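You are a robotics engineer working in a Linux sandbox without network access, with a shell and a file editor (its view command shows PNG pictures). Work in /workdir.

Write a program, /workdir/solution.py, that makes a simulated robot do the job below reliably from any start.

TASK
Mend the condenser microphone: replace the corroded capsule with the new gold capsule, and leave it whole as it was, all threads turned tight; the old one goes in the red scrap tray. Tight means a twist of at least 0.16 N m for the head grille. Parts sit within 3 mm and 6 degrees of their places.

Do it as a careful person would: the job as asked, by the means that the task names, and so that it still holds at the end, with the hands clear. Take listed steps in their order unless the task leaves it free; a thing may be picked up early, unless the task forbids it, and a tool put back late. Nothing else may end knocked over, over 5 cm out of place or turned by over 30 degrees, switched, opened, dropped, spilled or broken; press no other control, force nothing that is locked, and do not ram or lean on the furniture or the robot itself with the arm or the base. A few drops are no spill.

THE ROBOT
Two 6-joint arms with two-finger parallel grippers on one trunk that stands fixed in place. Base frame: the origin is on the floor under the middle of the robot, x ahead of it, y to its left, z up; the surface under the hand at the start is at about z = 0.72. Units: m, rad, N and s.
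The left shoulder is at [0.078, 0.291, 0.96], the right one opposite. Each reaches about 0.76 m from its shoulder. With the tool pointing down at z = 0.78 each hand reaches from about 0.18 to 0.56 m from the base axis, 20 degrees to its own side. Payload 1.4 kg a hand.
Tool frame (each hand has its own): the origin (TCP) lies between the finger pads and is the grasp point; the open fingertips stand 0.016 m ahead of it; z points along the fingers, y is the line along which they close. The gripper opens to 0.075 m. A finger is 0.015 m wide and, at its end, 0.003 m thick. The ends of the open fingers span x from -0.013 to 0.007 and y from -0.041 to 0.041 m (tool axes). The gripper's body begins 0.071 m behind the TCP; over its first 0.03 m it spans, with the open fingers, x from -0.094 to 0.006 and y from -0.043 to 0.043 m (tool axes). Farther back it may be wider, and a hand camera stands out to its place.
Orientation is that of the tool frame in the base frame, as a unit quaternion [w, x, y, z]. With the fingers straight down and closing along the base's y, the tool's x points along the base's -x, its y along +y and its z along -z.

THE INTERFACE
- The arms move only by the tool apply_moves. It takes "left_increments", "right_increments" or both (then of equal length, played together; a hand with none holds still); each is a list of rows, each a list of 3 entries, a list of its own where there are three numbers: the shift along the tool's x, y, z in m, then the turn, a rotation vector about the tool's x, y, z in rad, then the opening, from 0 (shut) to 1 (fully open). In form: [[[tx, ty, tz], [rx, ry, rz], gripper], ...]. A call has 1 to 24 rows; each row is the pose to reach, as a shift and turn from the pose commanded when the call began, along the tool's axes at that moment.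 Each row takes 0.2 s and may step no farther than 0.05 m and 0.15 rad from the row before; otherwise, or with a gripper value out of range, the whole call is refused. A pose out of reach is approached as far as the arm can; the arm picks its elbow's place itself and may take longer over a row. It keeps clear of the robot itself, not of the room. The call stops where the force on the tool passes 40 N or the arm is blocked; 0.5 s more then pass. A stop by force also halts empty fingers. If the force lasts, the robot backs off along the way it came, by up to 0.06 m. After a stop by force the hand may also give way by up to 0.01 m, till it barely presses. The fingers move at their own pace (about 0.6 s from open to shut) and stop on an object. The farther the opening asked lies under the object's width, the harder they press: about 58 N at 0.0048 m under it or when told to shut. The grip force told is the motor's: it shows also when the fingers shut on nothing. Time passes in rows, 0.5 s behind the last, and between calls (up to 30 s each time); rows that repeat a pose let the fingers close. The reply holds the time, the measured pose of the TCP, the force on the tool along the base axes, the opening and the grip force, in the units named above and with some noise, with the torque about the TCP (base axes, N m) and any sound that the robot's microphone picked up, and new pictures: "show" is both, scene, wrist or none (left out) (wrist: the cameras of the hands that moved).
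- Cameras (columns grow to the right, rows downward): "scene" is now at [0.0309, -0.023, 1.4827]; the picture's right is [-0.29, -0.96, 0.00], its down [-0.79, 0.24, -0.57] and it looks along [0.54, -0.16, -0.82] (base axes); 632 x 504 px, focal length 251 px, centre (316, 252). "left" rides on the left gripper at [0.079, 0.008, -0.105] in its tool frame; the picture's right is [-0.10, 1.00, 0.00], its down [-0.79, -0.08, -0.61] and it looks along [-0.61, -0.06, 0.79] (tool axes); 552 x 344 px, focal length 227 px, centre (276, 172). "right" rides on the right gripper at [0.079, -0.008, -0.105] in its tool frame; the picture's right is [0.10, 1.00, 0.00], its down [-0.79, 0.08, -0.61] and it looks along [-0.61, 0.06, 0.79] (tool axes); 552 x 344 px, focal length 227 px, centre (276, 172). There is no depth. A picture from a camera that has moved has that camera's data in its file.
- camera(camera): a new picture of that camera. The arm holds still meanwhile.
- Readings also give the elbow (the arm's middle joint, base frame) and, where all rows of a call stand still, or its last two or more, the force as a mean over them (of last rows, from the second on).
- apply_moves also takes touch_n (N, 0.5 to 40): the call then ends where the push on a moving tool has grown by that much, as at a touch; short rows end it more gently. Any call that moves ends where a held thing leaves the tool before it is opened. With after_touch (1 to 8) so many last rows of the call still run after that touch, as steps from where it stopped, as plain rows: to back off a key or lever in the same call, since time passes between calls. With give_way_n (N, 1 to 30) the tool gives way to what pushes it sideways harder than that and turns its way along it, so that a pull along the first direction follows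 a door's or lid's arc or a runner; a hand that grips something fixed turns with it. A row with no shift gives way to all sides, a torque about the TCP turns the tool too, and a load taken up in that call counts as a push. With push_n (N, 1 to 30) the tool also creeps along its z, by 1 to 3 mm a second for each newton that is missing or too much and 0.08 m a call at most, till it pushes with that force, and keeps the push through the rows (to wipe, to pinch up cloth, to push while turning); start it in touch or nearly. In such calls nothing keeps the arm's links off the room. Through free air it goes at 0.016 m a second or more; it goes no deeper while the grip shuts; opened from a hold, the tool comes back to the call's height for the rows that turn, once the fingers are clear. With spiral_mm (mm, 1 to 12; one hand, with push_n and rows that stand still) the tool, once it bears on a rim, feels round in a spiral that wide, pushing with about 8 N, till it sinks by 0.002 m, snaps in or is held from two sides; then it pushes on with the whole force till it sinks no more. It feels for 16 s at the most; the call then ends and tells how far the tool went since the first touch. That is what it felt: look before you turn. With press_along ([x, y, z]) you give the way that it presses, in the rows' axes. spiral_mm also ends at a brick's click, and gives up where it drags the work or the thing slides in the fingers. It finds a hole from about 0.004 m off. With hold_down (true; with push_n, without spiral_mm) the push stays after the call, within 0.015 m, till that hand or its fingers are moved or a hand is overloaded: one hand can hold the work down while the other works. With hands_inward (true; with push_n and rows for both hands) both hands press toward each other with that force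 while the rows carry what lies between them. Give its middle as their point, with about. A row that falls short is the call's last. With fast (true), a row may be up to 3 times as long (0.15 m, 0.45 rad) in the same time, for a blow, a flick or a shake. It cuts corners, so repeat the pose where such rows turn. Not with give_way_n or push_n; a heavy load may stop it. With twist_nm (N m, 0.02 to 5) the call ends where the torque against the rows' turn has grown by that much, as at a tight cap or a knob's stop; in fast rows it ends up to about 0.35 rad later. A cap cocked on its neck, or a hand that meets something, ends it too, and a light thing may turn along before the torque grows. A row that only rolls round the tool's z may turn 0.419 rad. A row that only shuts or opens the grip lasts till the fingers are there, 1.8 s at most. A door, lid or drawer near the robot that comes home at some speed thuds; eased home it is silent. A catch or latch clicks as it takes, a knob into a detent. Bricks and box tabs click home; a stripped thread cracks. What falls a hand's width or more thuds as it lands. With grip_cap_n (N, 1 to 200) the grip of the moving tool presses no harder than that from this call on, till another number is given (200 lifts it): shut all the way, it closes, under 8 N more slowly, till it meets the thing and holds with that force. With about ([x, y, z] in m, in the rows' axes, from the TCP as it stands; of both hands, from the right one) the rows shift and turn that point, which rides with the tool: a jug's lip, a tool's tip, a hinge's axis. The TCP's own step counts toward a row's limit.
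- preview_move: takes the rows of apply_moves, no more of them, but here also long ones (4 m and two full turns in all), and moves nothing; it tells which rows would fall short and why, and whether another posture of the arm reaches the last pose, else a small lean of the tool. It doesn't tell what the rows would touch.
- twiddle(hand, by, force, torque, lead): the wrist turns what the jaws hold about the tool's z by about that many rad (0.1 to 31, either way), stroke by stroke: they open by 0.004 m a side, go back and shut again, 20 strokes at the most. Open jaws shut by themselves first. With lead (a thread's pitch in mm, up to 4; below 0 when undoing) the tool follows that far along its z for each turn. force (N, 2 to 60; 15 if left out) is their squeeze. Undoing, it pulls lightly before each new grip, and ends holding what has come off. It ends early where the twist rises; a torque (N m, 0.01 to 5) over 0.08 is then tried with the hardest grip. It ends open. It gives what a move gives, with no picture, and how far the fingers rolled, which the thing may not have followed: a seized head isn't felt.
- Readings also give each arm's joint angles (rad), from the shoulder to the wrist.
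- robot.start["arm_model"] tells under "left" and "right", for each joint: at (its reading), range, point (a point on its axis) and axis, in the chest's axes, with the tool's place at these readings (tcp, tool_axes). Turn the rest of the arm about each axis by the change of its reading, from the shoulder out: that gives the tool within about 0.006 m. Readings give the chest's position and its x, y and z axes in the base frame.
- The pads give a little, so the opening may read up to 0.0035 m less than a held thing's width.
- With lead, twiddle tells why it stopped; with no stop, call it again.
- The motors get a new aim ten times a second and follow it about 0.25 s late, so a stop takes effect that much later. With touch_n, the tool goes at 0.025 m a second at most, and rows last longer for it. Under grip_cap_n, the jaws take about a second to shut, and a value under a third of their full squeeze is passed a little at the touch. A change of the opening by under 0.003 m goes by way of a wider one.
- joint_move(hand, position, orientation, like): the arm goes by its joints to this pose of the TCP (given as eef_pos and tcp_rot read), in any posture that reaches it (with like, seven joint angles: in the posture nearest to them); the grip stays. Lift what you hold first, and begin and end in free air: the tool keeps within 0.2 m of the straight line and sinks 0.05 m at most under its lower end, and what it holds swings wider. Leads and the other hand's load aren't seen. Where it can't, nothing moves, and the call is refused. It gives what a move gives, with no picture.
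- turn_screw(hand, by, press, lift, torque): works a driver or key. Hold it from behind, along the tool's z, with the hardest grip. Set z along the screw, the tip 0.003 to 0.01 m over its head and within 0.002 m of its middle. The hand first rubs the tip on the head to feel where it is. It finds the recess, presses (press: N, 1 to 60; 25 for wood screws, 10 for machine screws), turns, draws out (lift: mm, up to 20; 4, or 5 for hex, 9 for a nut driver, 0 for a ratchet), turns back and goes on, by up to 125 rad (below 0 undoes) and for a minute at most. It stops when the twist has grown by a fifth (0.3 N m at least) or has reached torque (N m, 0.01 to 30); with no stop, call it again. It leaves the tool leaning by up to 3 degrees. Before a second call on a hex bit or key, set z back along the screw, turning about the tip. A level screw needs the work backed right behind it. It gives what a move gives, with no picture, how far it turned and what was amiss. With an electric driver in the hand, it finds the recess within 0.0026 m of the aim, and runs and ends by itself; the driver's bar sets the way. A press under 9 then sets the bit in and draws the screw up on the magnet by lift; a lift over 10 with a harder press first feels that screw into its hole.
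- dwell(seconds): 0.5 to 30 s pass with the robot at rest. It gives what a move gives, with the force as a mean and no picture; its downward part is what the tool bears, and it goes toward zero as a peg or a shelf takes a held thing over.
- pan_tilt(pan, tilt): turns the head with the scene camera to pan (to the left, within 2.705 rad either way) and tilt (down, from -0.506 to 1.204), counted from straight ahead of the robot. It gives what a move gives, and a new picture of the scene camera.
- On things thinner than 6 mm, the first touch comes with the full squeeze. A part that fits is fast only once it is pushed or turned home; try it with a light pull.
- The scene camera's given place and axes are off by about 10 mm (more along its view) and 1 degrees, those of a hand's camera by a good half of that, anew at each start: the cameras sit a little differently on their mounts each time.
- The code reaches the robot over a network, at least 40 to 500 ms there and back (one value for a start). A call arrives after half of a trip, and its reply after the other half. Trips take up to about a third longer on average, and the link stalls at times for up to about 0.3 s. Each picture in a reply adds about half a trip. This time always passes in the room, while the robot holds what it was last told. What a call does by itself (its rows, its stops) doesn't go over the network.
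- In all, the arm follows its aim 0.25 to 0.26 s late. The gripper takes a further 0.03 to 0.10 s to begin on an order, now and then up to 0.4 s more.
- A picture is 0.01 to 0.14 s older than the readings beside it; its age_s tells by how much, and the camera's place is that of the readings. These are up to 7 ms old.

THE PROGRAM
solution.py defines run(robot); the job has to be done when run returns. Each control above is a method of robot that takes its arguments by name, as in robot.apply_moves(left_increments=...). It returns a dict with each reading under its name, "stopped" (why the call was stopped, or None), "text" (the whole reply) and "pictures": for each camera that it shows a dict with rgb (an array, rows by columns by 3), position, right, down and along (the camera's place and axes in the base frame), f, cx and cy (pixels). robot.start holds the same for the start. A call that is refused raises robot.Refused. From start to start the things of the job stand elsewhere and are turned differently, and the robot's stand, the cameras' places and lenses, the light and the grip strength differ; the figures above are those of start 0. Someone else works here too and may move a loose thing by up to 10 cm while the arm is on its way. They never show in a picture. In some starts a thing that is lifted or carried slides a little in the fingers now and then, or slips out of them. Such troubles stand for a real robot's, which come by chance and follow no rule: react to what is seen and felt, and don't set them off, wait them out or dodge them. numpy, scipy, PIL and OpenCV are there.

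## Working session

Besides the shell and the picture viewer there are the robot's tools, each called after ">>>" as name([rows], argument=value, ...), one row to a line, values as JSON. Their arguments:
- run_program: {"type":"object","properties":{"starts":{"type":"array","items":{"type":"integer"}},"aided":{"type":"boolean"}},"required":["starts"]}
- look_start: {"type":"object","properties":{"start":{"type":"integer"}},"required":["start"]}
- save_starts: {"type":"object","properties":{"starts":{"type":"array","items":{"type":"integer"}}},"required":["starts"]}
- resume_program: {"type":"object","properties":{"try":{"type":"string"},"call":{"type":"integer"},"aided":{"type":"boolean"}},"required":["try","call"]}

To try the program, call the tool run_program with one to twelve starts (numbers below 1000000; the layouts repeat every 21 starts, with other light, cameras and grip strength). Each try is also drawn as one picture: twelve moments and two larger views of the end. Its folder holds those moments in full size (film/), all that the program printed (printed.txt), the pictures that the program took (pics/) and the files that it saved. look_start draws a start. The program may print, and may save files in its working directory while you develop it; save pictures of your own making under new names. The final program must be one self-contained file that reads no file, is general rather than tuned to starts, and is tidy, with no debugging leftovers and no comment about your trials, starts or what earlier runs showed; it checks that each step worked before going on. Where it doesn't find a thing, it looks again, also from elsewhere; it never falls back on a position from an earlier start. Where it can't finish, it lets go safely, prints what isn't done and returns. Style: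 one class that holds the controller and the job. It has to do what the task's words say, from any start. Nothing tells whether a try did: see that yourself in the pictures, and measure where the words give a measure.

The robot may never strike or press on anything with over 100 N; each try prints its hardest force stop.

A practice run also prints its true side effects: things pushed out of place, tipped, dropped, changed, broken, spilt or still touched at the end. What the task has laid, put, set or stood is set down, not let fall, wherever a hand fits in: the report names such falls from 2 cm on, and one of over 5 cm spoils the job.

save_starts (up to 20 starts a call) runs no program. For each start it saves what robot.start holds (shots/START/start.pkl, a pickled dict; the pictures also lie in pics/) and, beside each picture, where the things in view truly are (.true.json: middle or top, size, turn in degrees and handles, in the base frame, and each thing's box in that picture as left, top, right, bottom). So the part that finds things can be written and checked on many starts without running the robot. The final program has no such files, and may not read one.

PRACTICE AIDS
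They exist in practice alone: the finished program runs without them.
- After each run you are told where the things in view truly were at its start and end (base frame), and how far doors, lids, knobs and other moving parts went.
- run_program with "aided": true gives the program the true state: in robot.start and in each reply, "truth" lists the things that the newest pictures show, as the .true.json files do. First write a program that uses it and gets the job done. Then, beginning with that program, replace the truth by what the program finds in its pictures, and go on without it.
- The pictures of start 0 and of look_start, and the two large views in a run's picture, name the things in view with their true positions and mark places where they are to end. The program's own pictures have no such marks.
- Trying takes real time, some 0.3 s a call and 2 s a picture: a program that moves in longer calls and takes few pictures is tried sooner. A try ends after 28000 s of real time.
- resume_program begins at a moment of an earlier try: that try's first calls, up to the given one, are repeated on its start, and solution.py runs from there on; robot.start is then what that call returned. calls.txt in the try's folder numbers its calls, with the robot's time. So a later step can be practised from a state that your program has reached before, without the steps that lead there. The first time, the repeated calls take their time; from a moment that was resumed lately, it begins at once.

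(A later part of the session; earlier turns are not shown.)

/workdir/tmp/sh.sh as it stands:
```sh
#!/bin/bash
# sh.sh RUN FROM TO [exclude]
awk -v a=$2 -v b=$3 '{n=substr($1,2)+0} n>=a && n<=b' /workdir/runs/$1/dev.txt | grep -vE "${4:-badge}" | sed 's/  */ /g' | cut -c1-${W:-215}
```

>>> run_program(starts=[111,105,119,120,103,116,110,106,107,108,109,112], aided=true)

```text
start 111: the program ran to its end; ended at 340 s after 119 calls; force stops 0; side effects: none; picture: runs/031_start111/film.png
truly, at the start (base frame, m): microphone body middle [0.476, 0.1, 0.777], turned -58.0 degrees; gold capsule middle [0.655, 0.246, 0.744], turned 177.0 degrees; head grille middle [0.476, 0.1, 0.852], turned -58.0 degrees; red scrap tray top [0.546, -0.258, 0.724], turned -89.0 degrees; capsule holder middle [0.563, 0.27, 0.729], turned -90.0 degrees; red scrap tray middle [0.546, -0.258, 0.732], turned -89.0 degrees
truly, at the end (base frame, m): microphone body middle [0.477, 0.102, 0.777], turned -55.0 degrees; gold capsule middle [0.655, 0.246, 0.744], turned 177.0 degrees; head grille middle [0.375, 0.237, 0.753], turned 68.0 degrees; corroded capsule middle [0.449, -0.045, 0.728], turned 177.0 degrees; red scrap tray top [0.546, -0.258, 0.724], turned -89.0 degrees; capsule holder middle [0.563, 0.27, 0.729], turned -90.0 degrees; yellow jack plug middle [0.708, 0.34, 0.727], turned -180.0 degrees; yellow session lead middle [0.725, 0.475, 0.723]; yellow jack plug middle [0.742, 0.34, 0.727], turned 180.0 degrees; green jack plug middle [0.775, 0.34, 0.727], turned -180.0 degrees; red scrap tray middle [0.546, -0.258, 0.732], turned -89.0 degrees
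Trying again: the corroded capsule slipped out of the fingers.
Trying again: the corroded capsule slipped out of the fingers.
EXC any(self.track(self.mic, view) and self.track_rider(thing, view, 0.65) for view in views):
                                                                    ~~~~~~~~~~~~~~~~^^^^^^^^^^^^^^^^^^^
  File "solution.py", line 1731, in track_rider
    s.sup(); r=super().track_rider(thing,view,*a); s.say('rider',thing.name,r,s.sup(),'rel',((thing.p-s.mic.p)@s.mic.R*1000).round(1),s.vs(thing.name,thing.p,thing.R)); return r
                                                                                              ~~~~~~~^~~~~~~~
TypeError: unsupported operand type(s) for -: 'NoneType' and 'float'

start 105: the program ran to its end; ended at 440 s after 179 calls; force stops 0; side effects: none; picture: runs/031_start105/film.png
truly, at the start (base frame, m): microphone body middle [0.328, 0.123, 0.777], turned -42.0 degrees; gold capsule middle [0.444, 0.087, 0.744], turned -42.0 degrees; head grille middle [0.328, 0.123, 0.852], turned -42.0 degrees; red scrap tray top [0.437, -0.241, 0.724], turned -109.0 degrees; capsule holder middle [0.439, 0.299, 0.729], turned -61.0 degrees; red scrap tray middle [0.437, -0.241, 0.732], turned -109.0 degrees; yellow jack plug middle [0.558, 0.339, 0.727], turned 180.0 degrees; yellow jack plug middle [0.593, 0.339, 0.727], turned 180.0 degrees
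truly, at the end (base frame, m): microphone body middle [0.329, 0.121, 0.777], turned -46.0 degrees; head grille middle [0.329, 0.121, 0.852], turned 70.0 degrees; corroded capsule middle [0.432, -0.229, 0.732], turned 45.0 degrees; red scrap tray top [0.435, -0.239, 0.724], turned -110.0 degrees; capsule holder middle [0.439, 0.299, 0.729], turned -61.0 degrees; red scrap tray middle [0.435, -0.239, 0.732], turned -110.0 degrees; yellow jack plug middle [0.558, 0.339, 0.727], turned 180.0 degrees; yellow session lead middle [0.575, 0.475, 0.723]; yellow jack plug middle [0.593, 0.339, 0.727], turned 180.0 degrees
Trying again: the grille is not where it was.
The corroded capsule is in the scrap tray.
The gold capsule is seated.
The grille is screwed back on tight.

start 119: the program ran to its end; ended at 533 s after 217 calls; force stops 0; side effects: none; picture: runs/031_start119/film.png
truly, at the start (base frame, m): microphone body middle [0.323, 0.179, 0.777], turned -76.0 degrees; gold capsule middle [0.43, 0.209, 0.728], turned 180.0 degrees; head grille middle [0.323, 0.179, 0.852], turned -76.0 degrees; red scrap tray top [0.454, -0.015, 0.724], turned 58.0 degrees; capsule holder middle [0.418, 0.292, 0.729], turned -96.0 degrees; red scrap tray middle [0.454, -0.015, 0.732], turned 58.0 degrees; yellow jack plug middle [0.558, 0.339, 0.727], turned 180.0 degrees; yellow jack plug middle [0.593, 0.339, 0.727], turned 180.0 degrees; green jack plug middle [0.625, 0.339, 0.727], turned 180.0 degrees; yellow session lead middle [0.575, 0.475, 0.723]
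truly, at the end (base frame, m): microphone body middle [0.322, 0.177, 0.777], turned -82.0 degrees; head grille middle [0.322, 0.177, 0.852], turned 10.0 degrees; corroded capsule middle [0.457, -0.015, 0.732], turned -129.0 degrees; red scrap tray top [0.454, -0.015, 0.724], turned 58.0 degrees; capsule holder middle [0.418, 0.292, 0.729], turned -96.0 degrees; yellow jack plug middle [0.558, 0.339, 0.727], turned 180.0 degrees; yellow session lead middle [0.575, 0.475, 0.723]; yellow jack plug middle [0.593, 0.339, 0.727], turned 180.0 degrees
Trying again: the microphone is not where it was.
The corroded capsule is in the scrap tray.
The gold capsule is seated.
The grille is screwed back on tight.

start 120: the program ran to its end; ended at 444 s after 142 calls; force stops 0; side effects: none; picture: runs/031_start120/film.png
truly, at the start (base frame, m): microphone body middle [0.542, 0.181, 0.777], turned -103.0 degrees; gold capsule middle [0.567, 0.092, 0.744], turned -96.0 degrees; head grille middle [0.542, 0.181, 0.852], turned -103.0 degrees; red scrap tray top [0.56, -0.256, 0.724], turned -69.0 degrees; red scrap tray middle [0.56, -0.256, 0.732], turned -69.0 degrees
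truly, at the end (base frame, m): microphone body middle [0.583, 0.113, 0.754], turned -151.0 degrees; gold capsule middle [0.537, -0.016, 0.735], turned -107.0 degrees; head grille middle [0.367, 0.141, 0.753], turned 3.0 degrees; corroded capsule middle [0.572, -0.253, 0.732], turned 95.0 degrees; red scrap tray top [0.56, -0.256, 0.724], turned -69.0 degrees; capsule holder middle [0.553, 0.293, 0.729], turned -91.0 degrees
Trying again: the gold capsule is not where it was.
Stopping: no way to bring the gold capsule to its place.
The corroded capsule is in the scrap tray.
Not done: the gold capsule is not seated.
Not done: the grille is not screwed back on tight.

start 103: the program ran to its end; ended at 342 s after 124 calls; force stops 0; side effects: none; picture: runs/031_start103/film.png
truly, at the start (base frame, m): microphone body middle [0.516, 0.084, 0.777], turned -71.0 degrees; gold capsule middle [0.358, 0.298, 0.744], turned 45.0 degrees; head grille middle [0.516, 0.084, 0.852], turned -71.0 degrees; red scrap tray top [0.5, -0.158, 0.724], turned -111.0 degrees; capsule holder middle [0.491, 0.324, 0.729], turned -61.0 degrees; red scrap tray middle [0.5, -0.158, 0.732], turned -111.0 degrees
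truly, at the end (base frame, m): microphone body middle [0.499, 0.096, 0.777], turned -67.0 degrees; gold capsule middle [0.358, 0.298, 0.744], turned 45.0 degrees; head grille middle [0.499, 0.096, 0.856], turned 143.0 degrees; red scrap tray top [0.5, -0.158, 0.724], turned -111.0 degrees; capsule holder middle [0.491, 0.324, 0.729], turned -61.0 degrees; yellow jack plug middle [0.608, 0.39, 0.727], turned -180.0 degrees
Stopping: the grille does not come off.
Not done: the corroded capsule is not in the scrap tray.
Not done: the gold capsule is not seated.
Not done: the grille is not screwed back on tight.

start 116: the program ran to its end; ended at 255 s after 91 calls; force stops 0; side effects: mc grille is still touched; picture: runs/031_start116/film.png
truly, at the start (base frame, m): microphone body middle [0.519, 0.148, 0.777], turned -58.0 degrees; gold capsule middle [0.546, 0.269, 0.744], turned 46.0 degrees; head grille middle [0.519, 0.148, 0.852], turned -58.0 degrees; red scrap tray top [0.523, -0.172, 0.724], turned -71.0 degrees; capsule holder middle [0.471, 0.342, 0.729], turned -98.0 degrees; red scrap tray middle [0.523, -0.172, 0.732], turned -71.0 degrees; yellow jack plug middle [0.608, 0.389, 0.727], turned 180.0 degrees
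truly, at the end (base frame, m): microphone body middle [0.52, 0.144, 0.777], turned 112.0 degrees; gold capsule middle [0.546, 0.269, 0.744], turned 46.0 degrees; head grille middle [0.51, 0.148, 0.932], turned -72.0 degrees; corroded capsule middle [0.52, 0.144, 0.85], turned 112.0 degrees; red scrap tray top [0.523, -0.172, 0.724], turned -71.0 degrees; capsule holder middle [0.471, 0.342, 0.729], turned -98.0 degrees; yellow jack plug middle [0.608, 0.389, 0.727], turned 180.0 degrees; microphone leaflet middle [0.772, 0.046, 0.853], turned -95.0 degrees; yellow jack plug middle [0.643, 0.389, 0.727], turned 180.0 degrees; green jack plug middle [0.675, 0.389, 0.727], turned 180.0 degrees; green jack plug middle [0.71, 0.389, 0.727], turned 180.0 degrees; red scrap tray middle [0.523, -0.172, 0.732], turned -71.0 degrees; red jack plug middle [0.742, 0.389, 0.727], turned 180.0 degrees; red jack plug middle [0.777, 0.389, 0.727], turned 180.0 degrees; yellow session lead middle [0.625, 0.525, 0.723]
Trying again: the grille cannot be put down as it is held.
Trying again: the grille cannot be put down as it is held.
Trying again: the grille cannot be put down as it is held.
Trying again: the grille cannot be put down as it is held.
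Trying again: the grille cannot be put down as it is held.
Trying again: the grille cannot be put down as it is held.
Stopping: the grille cannot be put down as it is held.
Stopping: the grille cannot be put down as it is held.
Not done: the corroded capsule is not in the scrap tray.
Not done: the gold capsule is not seated.
Not done: the grille is not screwed back on tight.

start 110: the program ran to its end; ended at 653 s after 222 calls; force stops 0; side effects: none; picture: runs/031_start110/film.png
truly, at the start (base frame, m): microphone body middle [0.5, 0.049, 0.777], turned -96.0 degrees; gold capsule middle [0.478, -0.055, 0.744], turned -145.0 degrees; head grille middle [0.5, 0.049, 0.852], turned -96.0 degrees; red scrap tray top [0.479, -0.298, 0.724], turned -88.0 degrees; red scrap tray middle [0.479, -0.298, 0.732], turned -88.0 degrees; capsule holder middle [0.488, 0.232, 0.729], turned -102.0 degrees
truly, at the end (base frame, m): microphone body middle [0.485, 0.06, 0.777], turned -97.0 degrees; head grille middle [0.485, 0.06, 0.852], turned -2.0 degrees; corroded capsule middle [0.496, -0.296, 0.732], turned -90.0 degrees; red scrap tray top [0.48, -0.298, 0.724], turned -88.0 degrees; red scrap tray middle [0.48, -0.298, 0.732], turned -88.0 degrees; capsule holder middle [0.488, 0.232, 0.729], turned -102.0 degrees
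The corroded capsule is in the scrap tray.
The gold capsule is seated.
The grille is screwed back on tight.

start 106: the program ran to its end; ended at 371 s after 127 calls; force stops 0; side effects: none; picture: runs/031_start106/film.png
truly, at the start (base frame, m): microphone body middle [0.478, 0.27, 0.777], turned -90.0 degrees; gold capsule middle [0.591, 0.366, 0.744], turned 40.0 degrees; head grille middle [0.478, 0.27, 0.852], turned -90.0 degrees; red scrap tray top [0.469, -0.102, 0.724], turned -72.0 degrees; red scrap tray middle [0.469, -0.102, 0.732], turned -72.0 degrees; capsule holder middle [0.511, 0.374, 0.729], turned -103.0 degrees
truly, at the end (base frame, m): microphone body middle [0.478, 0.271, 0.777], turned -88.0 degrees; gold capsule middle [0.478, 0.271, 0.85], turned 92.0 degrees; head grille middle [0.375, 0.148, 0.753], turned -26.0 degrees; corroded capsule middle [0.471, -0.108, 0.732], turned -119.0 degrees; red scrap tray top [0.468, -0.102, 0.724], turned -72.0 degrees; capsule holder middle [0.511, 0.374, 0.729], turned -103.0 degrees; yellow jack plug middle [0.658, 0.439, 0.727], turned 180.0 degrees; yellow jack plug middle [0.693, 0.439, 0.727], turned 180.0 degrees; yellow session lead middle [0.676, 0.575, 0.723]; green jack plug middle [0.725, 0.439, 0.727], turned 180.0 degrees; green jack plug middle [0.76, 0.439, 0.727], turned 180.0 degrees; green session lead middle [0.742, 0.574, 0.723]; red jack plug middle [0.792, 0.439, 0.727], turned 180.0 degrees
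Trying again: the grille slipped out of the fingers.
EXC any(self.track(self.mic, view) and self.track_rider(thing, view, 0.65) for view in views):
                                                                    ~~~~~~~~~~~~~~~~^^^^^^^^^^^^^^^^^^^
  File "solution.py", line 1731, in track_rider
    s.sup(); r=super().track_rider(thing,view,*a); s.say('rider',thing.name,r,s.sup(),'rel',((thing.p-s.mic.p)@s.mic.R*1000).round(1),s.vs(thing.name,thing.p,thing.R)); return r
                                                                                              ~~~~~~~^~~~~~~~
TypeError: unsupported operand type(s) for -: 'NoneType' and 'float'

start 107: the program ran to its end; ended at 324 s after 107 calls; force stops 0; side effects: none; picture: runs/031_start107/film.png
truly, at the start (base frame, m): microphone body middle [0.483, 0.123, 0.777], turned -139.0 degrees; gold capsule middle [0.451, 0.235, 0.744], turned 83.0 degrees; head grille middle [0.483, 0.123, 0.852], turned -139.0 degrees; red scrap tray top [0.396, -0.231, 0.724], turned -123.0 degrees; red scrap tray middle [0.396, -0.231, 0.732], turned -123.0 degrees; capsule holder middle [0.443, 0.294, 0.729], turned -106.0 degrees; yellow jack plug middle [0.558, 0.339, 0.727], turned 180.0 degrees
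truly, at the end (base frame, m): microphone body middle [0.483, 0.125, 0.777], turned -137.0 degrees; gold capsule middle [0.451, 0.235, 0.744], turned 83.0 degrees; head grille middle [0.475, 0.13, 0.854], turned -43.0 degrees; red scrap tray top [0.396, -0.231, 0.724], turned -123.0 degrees; capsule holder middle [0.443, 0.294, 0.729], turned -106.0 degrees; red scrap tray middle [0.396, -0.231, 0.732], turned -123.0 degrees; yellow jack plug middle [0.558, 0.339, 0.727], turned 180.0 degrees; yellow session lead middle [0.575, 0.475, 0.723]; yellow jack plug middle [0.593, 0.339, 0.727], turned 180.0 degrees
Trying again: the grille slipped out of the fingers.
Trying again: the grille is not on the microphone.
Trying again: the grille is not on the microphone.
Trying again: the corroded capsule is not on the microphone.
Stopping: no way to bring the corroded capsule to its place.
Not done: the corroded capsule is not in the scrap tray.
Not done: the gold capsule is not seated.
Not done: the grille is not screwed back on tight.

start 108: the program ran to its end; ended at 633 s after 241 calls; force stops 0; side effects: none; picture: runs/031_start108/film.png
truly, at the start (base frame, m): microphone body middle [0.524, 0.206, 0.777], turned -106.0 degrees; gold capsule middle [0.536, 0.419, 0.744], turned -11.0 degrees; head grille middle [0.524, 0.206, 0.852], turned -106.0 degrees; red scrap tray top [0.536, 0.058, 0.724], turned 14.0 degrees; capsule holder middle [0.563, 0.351, 0.729], turned -87.0 degrees; red scrap tray middle [0.536, 0.058, 0.732], turned 14.0 degrees
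truly, at the end (base frame, m): microphone body middle [0.524, 0.205, 0.777], turned -108.0 degrees; head grille middle [0.524, 0.205, 0.852], turned 49.0 degrees; corroded capsule middle [0.533, 0.058, 0.732], turned -117.0 degrees; red scrap tray top [0.536, 0.058, 0.724], turned 14.0 degrees; capsule holder middle [0.563, 0.351, 0.729], turned -87.0 degrees
Trying again: the gold capsule does not go into its socket.
The corroded capsule is in the scrap tray.
The gold capsule is seated.
The grille is screwed back on tight.

start 109: the program ran to its end; ended at 434 s after 182 calls; force stops 0; side effects: none; picture: runs/031_start109/film.png
truly, at the start (base frame, m): microphone body middle [0.416, 0.192, 0.777], turned -97.0 degrees; gold capsule middle [0.588, 0.145, 0.744], turned 66.0 degrees; head grille middle [0.416, 0.192, 0.852], turned -97.0 degrees; red scrap tray top [0.518, -0.158, 0.724], turned -74.0 degrees; capsule holder middle [0.55, 0.323, 0.729], turned -94.0 degrees; red scrap tray middle [0.518, -0.158, 0.732], turned -74.0 degrees
truly, at the end (base frame, m): microphone body middle [0.417, 0.191, 0.777], turned -100.0 degrees; head grille middle [0.417, 0.191, 0.852], turned -31.0 degrees; corroded capsule middle [0.513, -0.15, 0.732], turned -134.0 degrees; red scrap tray top [0.518, -0.157, 0.724], turned -74.0 degrees; capsule holder middle [0.55, 0.323, 0.729], turned -94.0 degrees
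The corroded capsule is in the scrap tray.
The gold capsule is seated.
The grille is screwed back on tight.

start 112: the program ran to its end; ended at 482 s after 191 calls; force stops 0; side effects: none; picture: runs/031_start112/film.png
truly, at the start (base frame, m): microphone body middle [0.432, 0.167, 0.777], turned -85.0 degrees; gold capsule middle [0.524, 0.179, 0.744], turned -30.0 degrees; head grille middle [0.432, 0.167, 0.852], turned -85.0 degrees; red scrap tray top [0.45, -0.15, 0.724], turned -64.0 degrees; capsule holder middle [0.521, 0.32, 0.729], turned -117.0 degrees; red scrap tray middle [0.45, -0.15, 0.732], turned -64.0 degrees
truly, at the end (base frame, m): microphone body middle [0.432, 0.168, 0.777], turned -86.0 degrees; head grille middle [0.432, 0.168, 0.852], turned -5.0 degrees; corroded capsule middle [0.456, -0.157, 0.732], turned -138.0 degrees; red scrap tray top [0.45, -0.15, 0.724], turned -64.0 degrees; capsule holder middle [0.521, 0.32, 0.729], turned -117.0 degrees; red scrap tray middle [0.45, -0.15, 0.732], turned -64.0 degrees
The corroded capsule is in the scrap tray.
The gold capsule is seated.
The grille is screwed back on tight.
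```

```bash
cd /workdir; tmp/sh.sh 031_start103 14 130 "badge|swing" | cut -c1-190
```

```text
[14 t=45] search microphone 13 (np.float64(0.66), array([0.5068, 0.0844, 0.7148]), 'T[0.516, 0.084, 0.777] y-71.0 t0 d[-8.4 1. -5.7] yaw-0 tilt1.0')
[14 t=45] search gold capsule 13 (np.float64(0.78), array([0.348 , 0.2981, 0.7489]), 'T[0.358, 0.298, 0.744] y45.0 t0 d[-10. 0.1 -2.6] yaw46 tilt0.2')
[14 t=45] search_tray -> True
[14 t=45] SURVEY 0.7135170124602805 mic T[0.516, 0.084, 0.777] y-71.0 t0 d[-7.9 0.2 -7. ] yaw-0 tilt1.1 gold [0.348 0.2981 0.7489] tray [ 0.496 -0.156 0.7135] cpu 16
[14 t=45] == ADVANCE [('micr', 'table', False), ('gril', 'thread', False), ('corr', 'mic', False), ('gold', 'table', False)] cpu 16
[14 t=45] unscrew
[14 t=45] draw_near left
[15 t=66] go 0.075 p [0.4647 0.103 0.9087] z [ 0.374 -0.198 -0.906] dq [ 2 24 -24 -24 16 11] roll -0.005 F [-3.8, 1.6, -1.1] w 0.075
[16 t=67] track microphone True sup 0.91 moved [-0.1 -1.4 0.5] T[0.516, 0.084, 0.777] y-71.0 t0 d[-8.2 -1.2 -6.5] yaw-0 tilt0.8
[17 t=71] come_down 0.075 p [0.5028 0.0838 0.8419] z [ 0.398 -0.198 -0.896] dq [ 1 8 -8 0 5 5] roll 0.005 F [-1.0, 0.3, 0.1] w 0.075
[18 t=72] track microphone True sup 0.91 moved [0.2 0.1 1.1] T[0.516, 0.084, 0.777] y-71.0 t0 d[-8.2 -0.9 -5.4] yaw-0 tilt0.8
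[19 t=77] settle 0.0018 2 miss [-1.3 0.7 -1.3] p [0.5034 0.0842 0.8388] z [ 0.396 -0.189 -0.898] dq [-1 -5 -1 0 -3 0] roll 0.009 F [0.4, -0.7, -0.4] w 0.075
[20 t=78] track microphone True sup 0.91 moved [-0.2 0. 0.4] T[0.516, 0.084, 0.777] y-71.0 t0 d[-8.3 -0.9 -5.1] yaw-0 tilt0.8
[21 t=82] grasp grille p [0.5043 0.0858 0.8386] z [ 0.399 -0.184 -0.898] dq [ 1 -6 -1 1 -7 0] roll 0.008 F [-0.4, 0.4, -0.2] w 0.0536
[26 t=96] lift 0.075 p [0.4564 0.11 0.905 ] z [ 0.427 -0.2 -0.882] dq [ 2 -10 3 0 1 3] roll 0.012 F [1.2, 0.2, 0.0] w 0.075
[27 t=97] track microphone True sup 0.90 moved [-0.1 -0.1 0.1] T[0.499, 0.094, 0.777] y-71.0 t0 d[-9.2 -1.5 -4.9] yaw-0 tilt0.9
[27 t=97] straddle left
[28 t=100] go 0.075 p [0.4533 0.1113 0.9203] z [ 0.042 -0.016 -0.999] dq [ -2 32 -34 30 -5 -6] roll 0.006 F [-6.6, 3.5, -3.1] w 0.075
[29 t=100] track microphone True sup 0.89 moved [-1.7 0.5 -1.3] T[0.499, 0.094, 0.777] y-71.0 t0 d[-10.3 -1.2 -6.3] yaw-0 tilt1.4
[30 t=104] come_down 0.075 p [0.4515 0.1122 0.8407] z [ 0.008 0.001 -1. ] dq [-2 3 0 -4 -5 -5] roll 0.005 F [-0.4, 0.3, 0.1] w 0.075
[31 t=105] track microphone True sup 0.89 moved [ 2. 0.5 -0. ] T[0.499, 0.094, 0.777] y-71.0 t0 d[-8.6 -0.7 -6.3] yaw-0 tilt1.1
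[34 t=121] settle miss [ 1. -0.5 0.1] p [0.4511 0.1136 0.8364] z [-0.003 0.003 -1. ] dq [-3 -3 -2 -1 -3 2] roll -0.002 F [1.8, -1.2, -0.3] w 0.075
[36 t=126] grasp grille p [0.521 0.1265 0.8361] z [-0.004 0.006 -1. ] dq [ -2 -3 -3 -2 -5 -14] roll -1.886 F [2.3, -1.2, 0.4] w 0.0494
[38 t=133] screw 1.9 p [0.4835 0.054 0.8361] z [-0.002 0.015 -1. ] dq [ -1 -3 -1 -8 -14 48] roll 1.852 F [1.5, 0.3, 2.2] w 0.0494
[41 t=140] grasp grille p [0.5218 0.1273 0.836 ] z [ 0.001 0.011 -1. ] dq [ -3 -3 -4 1 -12 -13] roll -1.887 F [-0.7, 1.4, 0.6] w 0.049
[43 t=148] screw 1.9 p [0.4833 0.0527 0.8356] z [-0.004 0.007 -1. ] dq [ 0 -3 -4 -2 -6 47] roll 1.853 F [0.1, 0.4, 0.5] w 0.049
[46 t=155] grasp grille p [0.5212 0.1272 0.8366] z [-0.002 0.011 -1. ] dq [ -3 -3 -2 -4 -10 -12] roll -1.888 F [-0.1, 0.1, -0.3] w 0.0494
[48 t=162] screw 1.9 p [0.4831 0.0539 0.8364] z [-0.006 0.011 -1. ] dq [ 1 -2 -1 -8 -9 48] roll 1.852 F [1.3, -0.5, 0.7] w 0.0493
[51 t=169] grasp grille p [0.5214 0.1284 0.8369] z [-0.003 0.011 -1. ] dq [ 0 -2 -2 -6 -10 -10] roll -1.89 F [-3.1, 2.1, 0.1] w 0.0491
[53 t=176] screw 1.9 p [0.4836 0.0531 0.8365] z [-0.003 0.01 -1. ] dq [-1 -2 -1 -6 -9 47] roll 1.853 F [2.5, -0.8, 0.8] w 0.0491
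[56 t=184] grasp grille p [0.5215 0.1274 0.8372] z [-0.001 0.01 -1. ] dq [ -2 -2 -2 -4 -10 -12] roll -1.888 F [-1.4, 0.8, 0.5] w 0.0493
[58 t=191] screw 1.9 p [0.4834 0.0535 0.8367] z [-0.005 0.012 -1. ] dq [ 0 -2 -1 -9 -10 38] roll 1.862 F [3.2, -0.8, 1.0] w 0.0493
[61 t=198] grasp grille p [0.5215 0.1285 0.8374] z [-0.003 0.011 -1. ] dq [ 0 -1 -2 -6 -10 -10] roll -1.89 F [-2.6, 2.3, 0.1] w 0.0491
[62 t=202] screw 0.0 p [0.4511 0.1176 0.838 ] z [-0.007 0.011 -1. ] dq [ -1 -1 -1 -11 -8 45] roll -0.045 F [-1.5, 1.4, -0.4] w 0.0491
[67 t=208] comes_free False p [0.4509 0.118 0.8388] z [-0.007 0.011 -1. ] dq [ -1 -1 -2 -2 -3 -12] roll -0.031 F [-1.9, 0.8, 0.1] w 0.0491
[68 t=212] screw 1.9 p [0.4837 0.0536 0.8379] z [-0.005 0.007 -1. ] dq [ 0 -1 -2 2 0 41] roll 1.859 F [1.2, -1.0, -0.2] w 0.0491
[71 t=219] grasp grille p [0.5213 0.1284 0.8386] z [-0.004 0.008 -1. ] dq [ -1 -2 -1 1 -2 -12] roll -1.888 F [-0.1, -0.4, 0.7] w 0.0493
[72 t=223] screw 0.0 p [0.4525 0.1181 0.8391] z [-0.001 0.011 -1. ] dq [-1 -1 0 1 -5 45] roll -0.045 F [-2.9, 2.3, 1.0] w 0.0493
[77 t=229] comes_free False p [0.4524 0.1171 0.84 ] z [ 0.001 0.011 -1. ] dq [ -4 -2 -1 -1 -3 -13] roll -0.029 F [-2.5, 1.5, -0.3] w 0.0493
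[78 t=233] screw 1.9 p [0.4837 0.0544 0.8393] z [-0.004 0.012 -1. ] dq [-2 -2 -1 -5 -1 41] roll 1.859 F [-2.7, 0.8, -0.9] w 0.0493
[82 t=248] settle 0.0015 2 miss [-2.2 -0. -2.4] p [0.5248 0.125 0.8389] z [ 0.009 -0.005 -1. ] dq [ 0 2 -1 1 -1 0] roll -1.899 F [0.5, 0.2, 0.8] w 0.075
[83 t=250] grasp grille p [0.5243 0.1248 0.8389] z [ 0.007 -0.004 -1. ] dq [-1 2 -1 -1 -1 -1] roll -1.899 F [-1.5, 0.7, 0.0] w 0.0499
[84 t=254] screw 0.0 p [0.4539 0.12 0.839 ] z [ 0.005 0.022 -1. ] dq [ 1 2 -1 -13 -24 49] roll -0.049 F [-1.2, 1.6, 2.5] w 0.0499
[89 t=260] comes_free False p [0.4534 0.1206 0.8398] z [ 0.004 0.026 -1. ] dq [ 0 2 -2 -4 -4 -11] roll -0.038 F [-2.6, 1.9, 0.7] w 0.0499
[90 t=264] screw 1.9 p [0.4801 0.0543 0.839 ] z [-0.018 0.015 -1. ] dq [ -2 2 -1 -19 16 40] roll 1.86 F [-0.2, -0.3, 0.8] w 0.0499
[93 t=274] settle 0.0015 2 miss [1. 0.2 2. ] p [0.5216 0.1248 0.8345] z [-0.006 0.002 -1. ] dq [-2 -4 -1 -3 -1 0] roll -1.899 F [-0.6, 0.3, -0.9] w 0.075
[94 t=277] grasp grille p [0.521 0.1258 0.8344] z [-0.009 0.006 -1. ] dq [-1 -4 -1 -6 -2 1] roll -1.901 F [0.6, -0.9, 0.3] w 0.0494
[95 t=280] screw 0.0 p [0.4532 0.1167 0.8351] z [ 0. 0.013 -1. ] dq [ -1 -4 0 -2 -13 42] roll -0.042 F [2.0, 0.5, 2.0] w 0.0494
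[100 t=286] comes_free False p [0.4531 0.1164 0.8354] z [ 0.002 0.015 -1. ] dq [ -2 -1 -2 -1 -3 -11] roll -0.032 F [-3.5, 1.1, 0.6] w 0.0494
[101 t=290] screw 1.9 p [0.4834 0.0537 0.8344] z [-0.003 0.022 -1. ] dq [ -2 -2 0 -10 -7 39] roll 1.861 F [-0.1, -0.1, 0.1] w 0.0494
[104 t=298] grasp grille p [0.5219 0.1287 0.8365] z [-0.001 0.022 -1. ] dq [ -2 -1 1 -9 -8 -10] roll -1.89 F [-1.2, 0.4, -0.2] w 0.0493
[105 t=301] screw 0.0 p [0.451 0.1183 0.8369] z [-0.01 0.017 -1. ] dq [ 0 -1 2 -17 0 46] roll -0.046 F [-2.3, 0.7, 2.6] w 0.0493
[110 t=307] comes_free False p [0.4508 0.1186 0.8375] z [-0.01 0.017 -1. ] dq [ 0 -1 -1 -3 -1 -7] roll -0.038 F [-2.6, 0.2, 0.7] w 0.0493
[111 t=311] screw 1.9 p [0.4831 0.0526 0.8367] z [-0.008 0.01 -1. ] dq [-1 -1 -1 1 5 41] roll 1.859 F [-1.7, 0.8, 1.0] w 0.0493
[114 t=318] grasp grille p [0.5213 0.1283 0.8374] z [-0.006 0.012 -1. ] dq [ -1 -1 0 1 2 -11] roll -1.889 F [-0.2, 0.6, -0.9] w 0.0494
[115 t=322] screw 0.0 p [0.4525 0.1178 0.8381] z [-0.003 0.014 -1. ] dq [-1 0 0 2 -1 47] roll -0.047 F [2.5, 0.0, 2.0] w 0.0494
[120 t=328] comes_free False p [0.4538 0.1173 0.843 ] z [ 0.008 0.01 -1. ] dq [ 0 9 -1 -1 -1 -12] roll -0.035 F [-4.1, 1.6, -1.5] w 0.0494
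[121 t=332] screw 1.9 p [0.4855 0.0528 0.8425] z [ 0.008 0.008 -1. ] dq [-1 9 -1 -1 1 43] roll 1.857 F [-2.8, 1.7, -0.7] w 0.0494
[121 t=332] !! Trouble the grille does not come off
[121 t=332] stand_clear
[121 t=332] retreat
[123 t=336] lift 0.06 False p [0.4889 0.0515 0.9044] z [ 0.014 0.004 -1. ] dq [ 0 -13 16 -6 0 4] roll 1.882 F [3.2, -0.9, 1.1] w 0.075
[124 t=342] go 0.075 p [0.2502 0.4488 0.9831] z [ 0.175 0.003 -0.985] dq [-15 -19 19 -26 -19 -16] roll -0.611 F [3.2, 1.1, 1.6] w 0.075
[124 t=342] END cpu 19
```

```bash
cd /workdir && tmp/sh.sh 031_start116 14 91 "badge" | cut -c1-190
```

```text
[14 t=46] search microphone 13 (np.float64(0.67), array([0.5149, 0.1426, 0.7179]), 'T[0.519, 0.148, 0.777] y-58.0 t0 d[-3.8 -5.2 -2.6] yaw-0 tilt0.4')
[14 t=46] search gold capsule 13 (np.float64(0.73), array([0.5448, 0.2644, 0.7482]), 'T[0.546, 0.269, 0.744] y46.0 t0 d[-1.3 -4.5 -3.3] yaw50 tilt0.3')
[14 t=46] search_tray -> True
[14 t=46] SURVEY 0.7163937487333324 mic T[0.519, 0.148, 0.777] y-58.0 t0 d[-2. -5.2 -4.1] yaw-0 tilt0.6 gold [0.5448 0.2644 0.7482] tray [ 0.524 -0.176 0.7164] cpu 16
[14 t=46] == ADVANCE [('micr', 'table', False), ('gril', 'thread', False), ('corr', 'mic', False), ('gold', 'table', False)] cpu 16
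[14 t=46] unscrew
[14 t=46] straddle left
[15 t=66] go 0.075 p [0.4765 0.1534 0.9212] z [ 0.054 -0.036 -0.998] dq [ 2 30 -30 20 17 11] roll -0.012 F [-8.2, 2.7, -2.0] w 0.0751
[16 t=67] track microphone True sup 0.85 moved [ 0.4 0.7 -0.1] T[0.519, 0.148, 0.777] y-58.0 t0 d[-1.2 -4.5 -4.2] yaw-0 tilt1.0
[17 t=70] come_down 0.075 p [0.4787 0.1534 0.8426] z [ 0.008 -0.014 -1. ] dq [ 0 1 1 -1 11 3] roll -0.003 F [-1.0, 0.5, -0.4] w 0.0751
[18 t=72] track microphone True sup 0.91 moved [ 0.9 -0.3 0.7] T[0.519, 0.148, 0.777] y-58.0 t0 d[-0.6 -4.7 -3.5] yaw-0 tilt0.7
[20 t=82] settle miss [-0.1 0.4 -1.2] p [0.4771 0.1555 0.8405] z [ 0.002 -0.001 -1. ] dq [-2 -1 -4 0 -1 2] roll -0.001 F [3.1, -1.6, 0.9] w 0.0751
[21 t=84] swing -1.9 p [0.542 0.1814 0.8407] z [ 0.002 -0. -1. ] dq [ -1 -1 -2 -1 -2 -76] roll -1.824 F [0.6, 0.1, -0.7] w 0.0751
[22 t=87] grasp grille p [0.5435 0.1803 0.8407] z [-0.001 0.002 -1. ] dq [ -1 -1 -2 -5 -3 -12] roll -1.888 F [-0.6, 0.0, 0.4] w 0.0494
[24 t=94] screw 1.9 p [0.5193 0.1012 0.8409] z [ 0.002 0.008 -1. ] dq [ 0 0 -2 -6 -9 48] roll 1.852 F [3.5, -1.2, 1.5] w 0.0494
[26 t=99] swing -1.9 p [0.5414 0.1832 0.8418] z [ 0.003 0.01 -1. ] dq [ -1 0 -2 -6 -11 -81] roll -1.819 F [3.1, -0.9, 0.0] w 0.0751
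[27 t=101] grasp grille p [0.5441 0.181 0.8416] z [ 0.003 0.011 -1. ] dq [ -2 -1 0 -6 -12 -12] roll -1.888 F [-1.1, 0.7, 0.4] w 0.0489
[29 t=108] screw 1.9 p [0.5184 0.1001 0.8412] z [-0.001 0.007 -1. ] dq [ -2 -1 0 -10 -7 45] roll 1.855 F [0.9, -0.5, 0.7] w 0.0489
[31 t=113] swing -1.9 p [0.5423 0.1817 0.8419] z [ 0.001 0.008 -1. ] dq [ -2 -1 0 -8 -9 -50] roll -1.85 F [0.6, -0.1, 0.0] w 0.0751
[32 t=116] grasp grille p [0.5435 0.1807 0.8416] z [-0. 0.008 -1. ] dq [ -2 -1 0 -9 -9 -12] roll -1.888 F [-4.8, 1.7, 1.0] w 0.0494
[34 t=123] screw 1.9 p [0.5186 0.1018 0.8411] z [-0.001 0.012 -1. ] dq [ -1 0 0 -11 -12 48] roll 1.852 F [1.2, 1.4, 0.9] w 0.0494
[36 t=127] swing -1.9 p [0.5409 0.1832 0.8421] z [ 0.001 0.013 -1. ] dq [ -2 -1 0 -9 -14 -85] roll -1.815 F [-0.2, 1.0, -0.2] w 0.0751
[37 t=130] grasp grille p [0.5442 0.1821 0.842 ] z [ 0.002 0.011 -1. ] dq [ 0 -1 0 -8 -12 -12] roll -1.888 F [-3.2, 0.2, -0.2] w 0.0489
[39 t=137] screw 1.9 p [0.519 0.1003 0.8417] z [-0.001 0.008 -1. ] dq [ -2 0 1 -11 -9 32] roll 1.868 F [0.8, 0.2, 1.0] w 0.0489
[41 t=142] swing -1.9 p [0.5432 0.1821 0.8424] z [ 0.004 0.008 -1. ] dq [ -1 0 1 -7 -10 -47] roll -1.853 F [1.7, -0.2, 0.0] w 0.0751
[42 t=145] grasp grille p [0.5439 0.1807 0.8425] z [ 0.002 0.009 -1. ] dq [ -2 0 1 -9 -10 -8] roll -1.892 F [1.4, -0.6, 1.0] w 0.0491
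[44 t=152] screw 1.9 p [0.5188 0.1016 0.8419] z [-0.001 0.008 -1. ] dq [ 0 1 1 -12 -9 43] roll 1.857 F [1.9, -0.3, 1.7] w 0.0491
[46 t=156] swing -1.9 p [0.5413 0.1836 0.8426] z [ 0.002 0.01 -1. ] dq [ -1 0 1 -9 -12 -87] roll -1.813 F [-0.4, -0.1, 0.0] w 0.0751
[47 t=159] grasp grille p [0.5441 0.1817 0.8428] z [ 0.002 0.008 -1. ] dq [ 0 1 1 -9 -10 -12] roll -1.888 F [2.5, -0.8, 0.7] w 0.0491
[48 t=163] screw 0.0 p [0.4756 0.1583 0.8429] z [-0.005 0.008 -1. ] dq [ -1 1 2 -16 -7 21] roll -0.021 F [-1.4, 0.1, 1.1] w 0.0491
[53 t=169] lift 0.008 p [0.4738 0.1592 0.8499] z [-0.011 0.01 -1. ] dq [ 0 -7 -13 3 0 1] roll -0.013 F [0.8, -0.5, -0.5] w 0.0491
[54 t=170] comes_free False p [0.475 0.1589 0.848 ] z [-0.007 0.008 -1. ] dq [ 0 3 7 -18 -1 -5] roll -0.014 F [0.4, -0.6, -0.3] w 0.0491
[55 t=174] screw 1.9 p [0.518 0.1013 0.8468] z [-0.003 0.006 -1. ] dq [ -1 4 3 -10 -1 41] roll 1.859 F [4.0, -1.0, 1.1] w 0.0491
[57 t=178] swing -1.9 p [0.5408 0.1826 0.847 ] z [-0.003 0.009 -1. ] dq [ -2 4 3 -11 -3 -49] roll -1.851 F [1.4, -0.7, 0.9] w 0.0751
[58 t=184] settle 0.0015 2 miss [-0.3 -0.1 -2.1] p [0.5448 0.1799 0.8414] z [ 0.003 -0. -1. ] dq [-1 2 -2 -3 -2 2] roll -1.901 F [-0.3, 0.3, -0.4] w 0.0751
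[59 t=186] grasp grille p [0.5439 0.181 0.8415] z [-0.001 0.003 -1. ] dq [ 0 3 -3 -7 -3 3] roll -1.902 F [1.6, -0.4, 1.4] w 0.0494
[60 t=190] screw 0.0 p [0.4715 0.16 0.8413] z [-0.026 0.002 -1. ] dq [ -3 1 -6 -26 5 93] roll -0.093 F [0.7, -0.5, 4.6] w 0.0478
[65 t=196] lift 0.008 p [0.4687 0.1592 0.8466] z [-0.035 0.003 -0.999] dq [ -1 -7 -15 4 -2 2] roll -0.077 F [-1.0, 1.1, -0.8] w 0.0478
[66 t=198] comes_free False p [0.469 0.1591 0.8462] z [-0.033 0.003 -0.999] dq [ -3 5 6 -23 0 -13] roll -0.078 F [-1.3, 0.3, -1.8] w 0.0478
[67 t=201] screw 1.9 p [0.5145 0.0978 0.8436] z [-0.015 -0.004 -1. ] dq [-3 5 2 1 0 41] roll 1.859 F [1.6, -0.1, 0.6] w 0.0478
[69 t=206] swing -1.9 p [0.536 0.1804 0.8429] z [-0.017 -0.001 -1. ] dq [ -3 5 1 -1 -1 -87] roll -1.813 F [1.4, -1.4, 0.2] w 0.0748
[70 t=211] settle 0.0015 2 miss [0.9 0.9 1.6] p [0.5436 0.1789 0.8377] z [-0.002 0.001 -1. ] dq [-3 -1 -7 2 -2 2] roll -1.9 F [3.0, -1.8, -0.4] w 0.0748
[71 t=214] grasp grille p [0.546 0.178 0.8377] z [ 0.006 -0.005 -1. ] dq [-2 -1 -6 11 2 2] roll -1.9 F [-2.5, 1.4, -0.3] w 0.0489
[72 t=218] screw 0.0 p [0.4747 0.1584 0.8375] z [-0.014 0.001 -1. ] dq [-4 -4 -5 -9 2 82] roll -0.082 F [-3.6, 2.0, 1.7] w 0.0483
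[77 t=224] comes_free False p [0.4746 0.1576 0.8389] z [-0.012 0. -1. ] dq [ -3 3 -5 -1 -1 -11] roll -0.068 F [-0.2, 0.6, 0.5] w 0.0483
[78 t=227] screw 1.9 p [0.5195 0.0931 0.8395] z [ 0.001 -0.024 -1. ] dq [-4 3 -5 20 17 41] roll 1.859 F [0.4, -0.8, -0.2] w 0.0483
[80 t=232] swing -1.9 p [0.5416 0.1758 0.8377] z [ 0.002 -0.02 -1. ] dq [ -4 3 -6 19 13 -85] roll -1.815 F [0.3, -1.0, 0.2] w 0.0751
[81 t=234] grasp grille p [0.544 0.1741 0.8377] z [ 0. -0.02 -1. ] dq [ -4 3 -5 17 13 -10] roll -1.89 F [0.9, -0.1, -0.4] w 0.0497
[82 t=238] screw 0.0 p [0.4804 0.1548 0.8382] z [ 0.014 -0.004 -1. ] dq [-4 3 -4 24 -6 43] roll -0.043 F [-0.2, 1.4, 3.3] w 0.0497
[86 t=243] lift 0.008 p [0.4791 0.1548 0.8429] z [ 0.012 -0.002 -1. ] dq [ -3 -7 -19 6 -2 1] roll -0.033 F [1.0, -0.5, -1.0] w 0.0497
[88 t=246] lift 0.008 p [0.4777 0.1554 0.8474] z [ 0.006 0. -1. ] dq [ -2 -7 -17 5 -1 2] roll -0.032 F [-2.0, 0.3, -1.6] w 0.0497
[88 t=246] comes_free True p [0.4777 0.1554 0.8474] z [ 0.006 0. -1. ] dq [ -2 -7 -17 5 -1 2] roll -0.032 F [-2.0, 0.3, -1.6] w 0.0497
[89 t=249] lift 0.058 p [0.4749 0.1568 0.8955] z [-0.003 0.002 -1. ] dq [ -1 -22 -7 -4 -1 3] roll -0.033 F [0.4, -0.1, -1.9] w 0.0497
[90 t=250] hold grille sup 0.83 [-39.5 0.1 -17.7] up [ 0.008 0.017 -1. ] T[0.513, 0.147, 0.913] y-72.0 t1 d[-0.5 -2.4 0.1] yaw0 tilt1.0
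[90 t=250] track microphone True sup 0.83 moved [ 1.8 -3.7 0.3] T[0.52, 0.144, 0.777] y112.0 t0 d[ 0.3 -4.3 -3.2] yaw-0 tilt0.8
[90 t=250] rider corroded capsule True sup 0.55 rel [ -0. -0. 138.1] T[0.52, 0.144, 0.85] y112.0 t0 d[ 1.2 -3.9 -2.1] yaw109 tilt0.9
[90 t=250] == ADVANCE [('micr', 'table', False), ('gril', 'hand', False), ('corr', 'mic', False), ('gold', 'table', False)] cpu 18
[90 t=250] set_down left 
[90 t=250] !! Setback the grille cannot be put down as it is held
[90 t=250] retreat
[91 t=254] lift 0.0208 False p [0.4729 0.1573 0.914 ] z [ 0.021 -0.005 -1. ] dq [-1 -7 -7 -5 -2 0] roll -0.033 F [2.7, -0.9, -0.5] w 0.0497
[91 t=254] == ADVANCE [('micr', 'table', False), ('gril', 'hand', False), ('corr', 'mic', False), ('gold', 'table', False)] cpu 20
[91 t=254] set_down left 
[91 t=254] !! Setback the grille cannot be put down as it is held
[91 t=254] retreat
[91 t=254] == ADVANCE [('micr', 'table', False), ('gril', 'hand', False), ('corr', 'mic', False), ('gold', 'table', False)] cpu 22
[91 t=254] set_down left 
[91 t=254] !! Setback the grille cannot be put down as it is held
[91 t=254] retreat
[91 t=254] == ADVANCE [('micr', 'table', False), ('gril', 'hand', False), ('corr', 'mic', False), ('gold', 'table', False)] cpu 23
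[91 t=254] set_down left 
[91 t=254] !! Setback the grille cannot be put down as it is held
[91 t=254] retreat
[91 t=254] == ADVANCE [('micr', 'table', False), ('gril', 'hand', False), ('corr', 'mic', False), ('gold', 'table', False)] cpu 25
[91 t=254] set_down left 
[91 t=254] !! Setback the grille cannot be put down as it is held
[91 t=254] retreat
[91 t=254] == ADVANCE [('micr', 'table', False), ('gril', 'hand', False), ('corr', 'mic', False), ('gold', 'table', False)] cpu 26
[91 t=254] set_down left 
[91 t=254] !! Setback the grille cannot be put down as it is held
[91 t=254] retreat
[91 t=254] == ADVANCE [('micr', 'table', False), ('gril', 'hand', False), ('corr', 'mic', False), ('gold', 'table', False)] cpu 28
[91 t=254] set_down left 
[91 t=254] !! Setback the grille cannot be put down as it is held
[91 t=254] stand_clear
[91 t=254] retreat
[91 t=254] set_down left 
[91 t=254] END cpu 30
```

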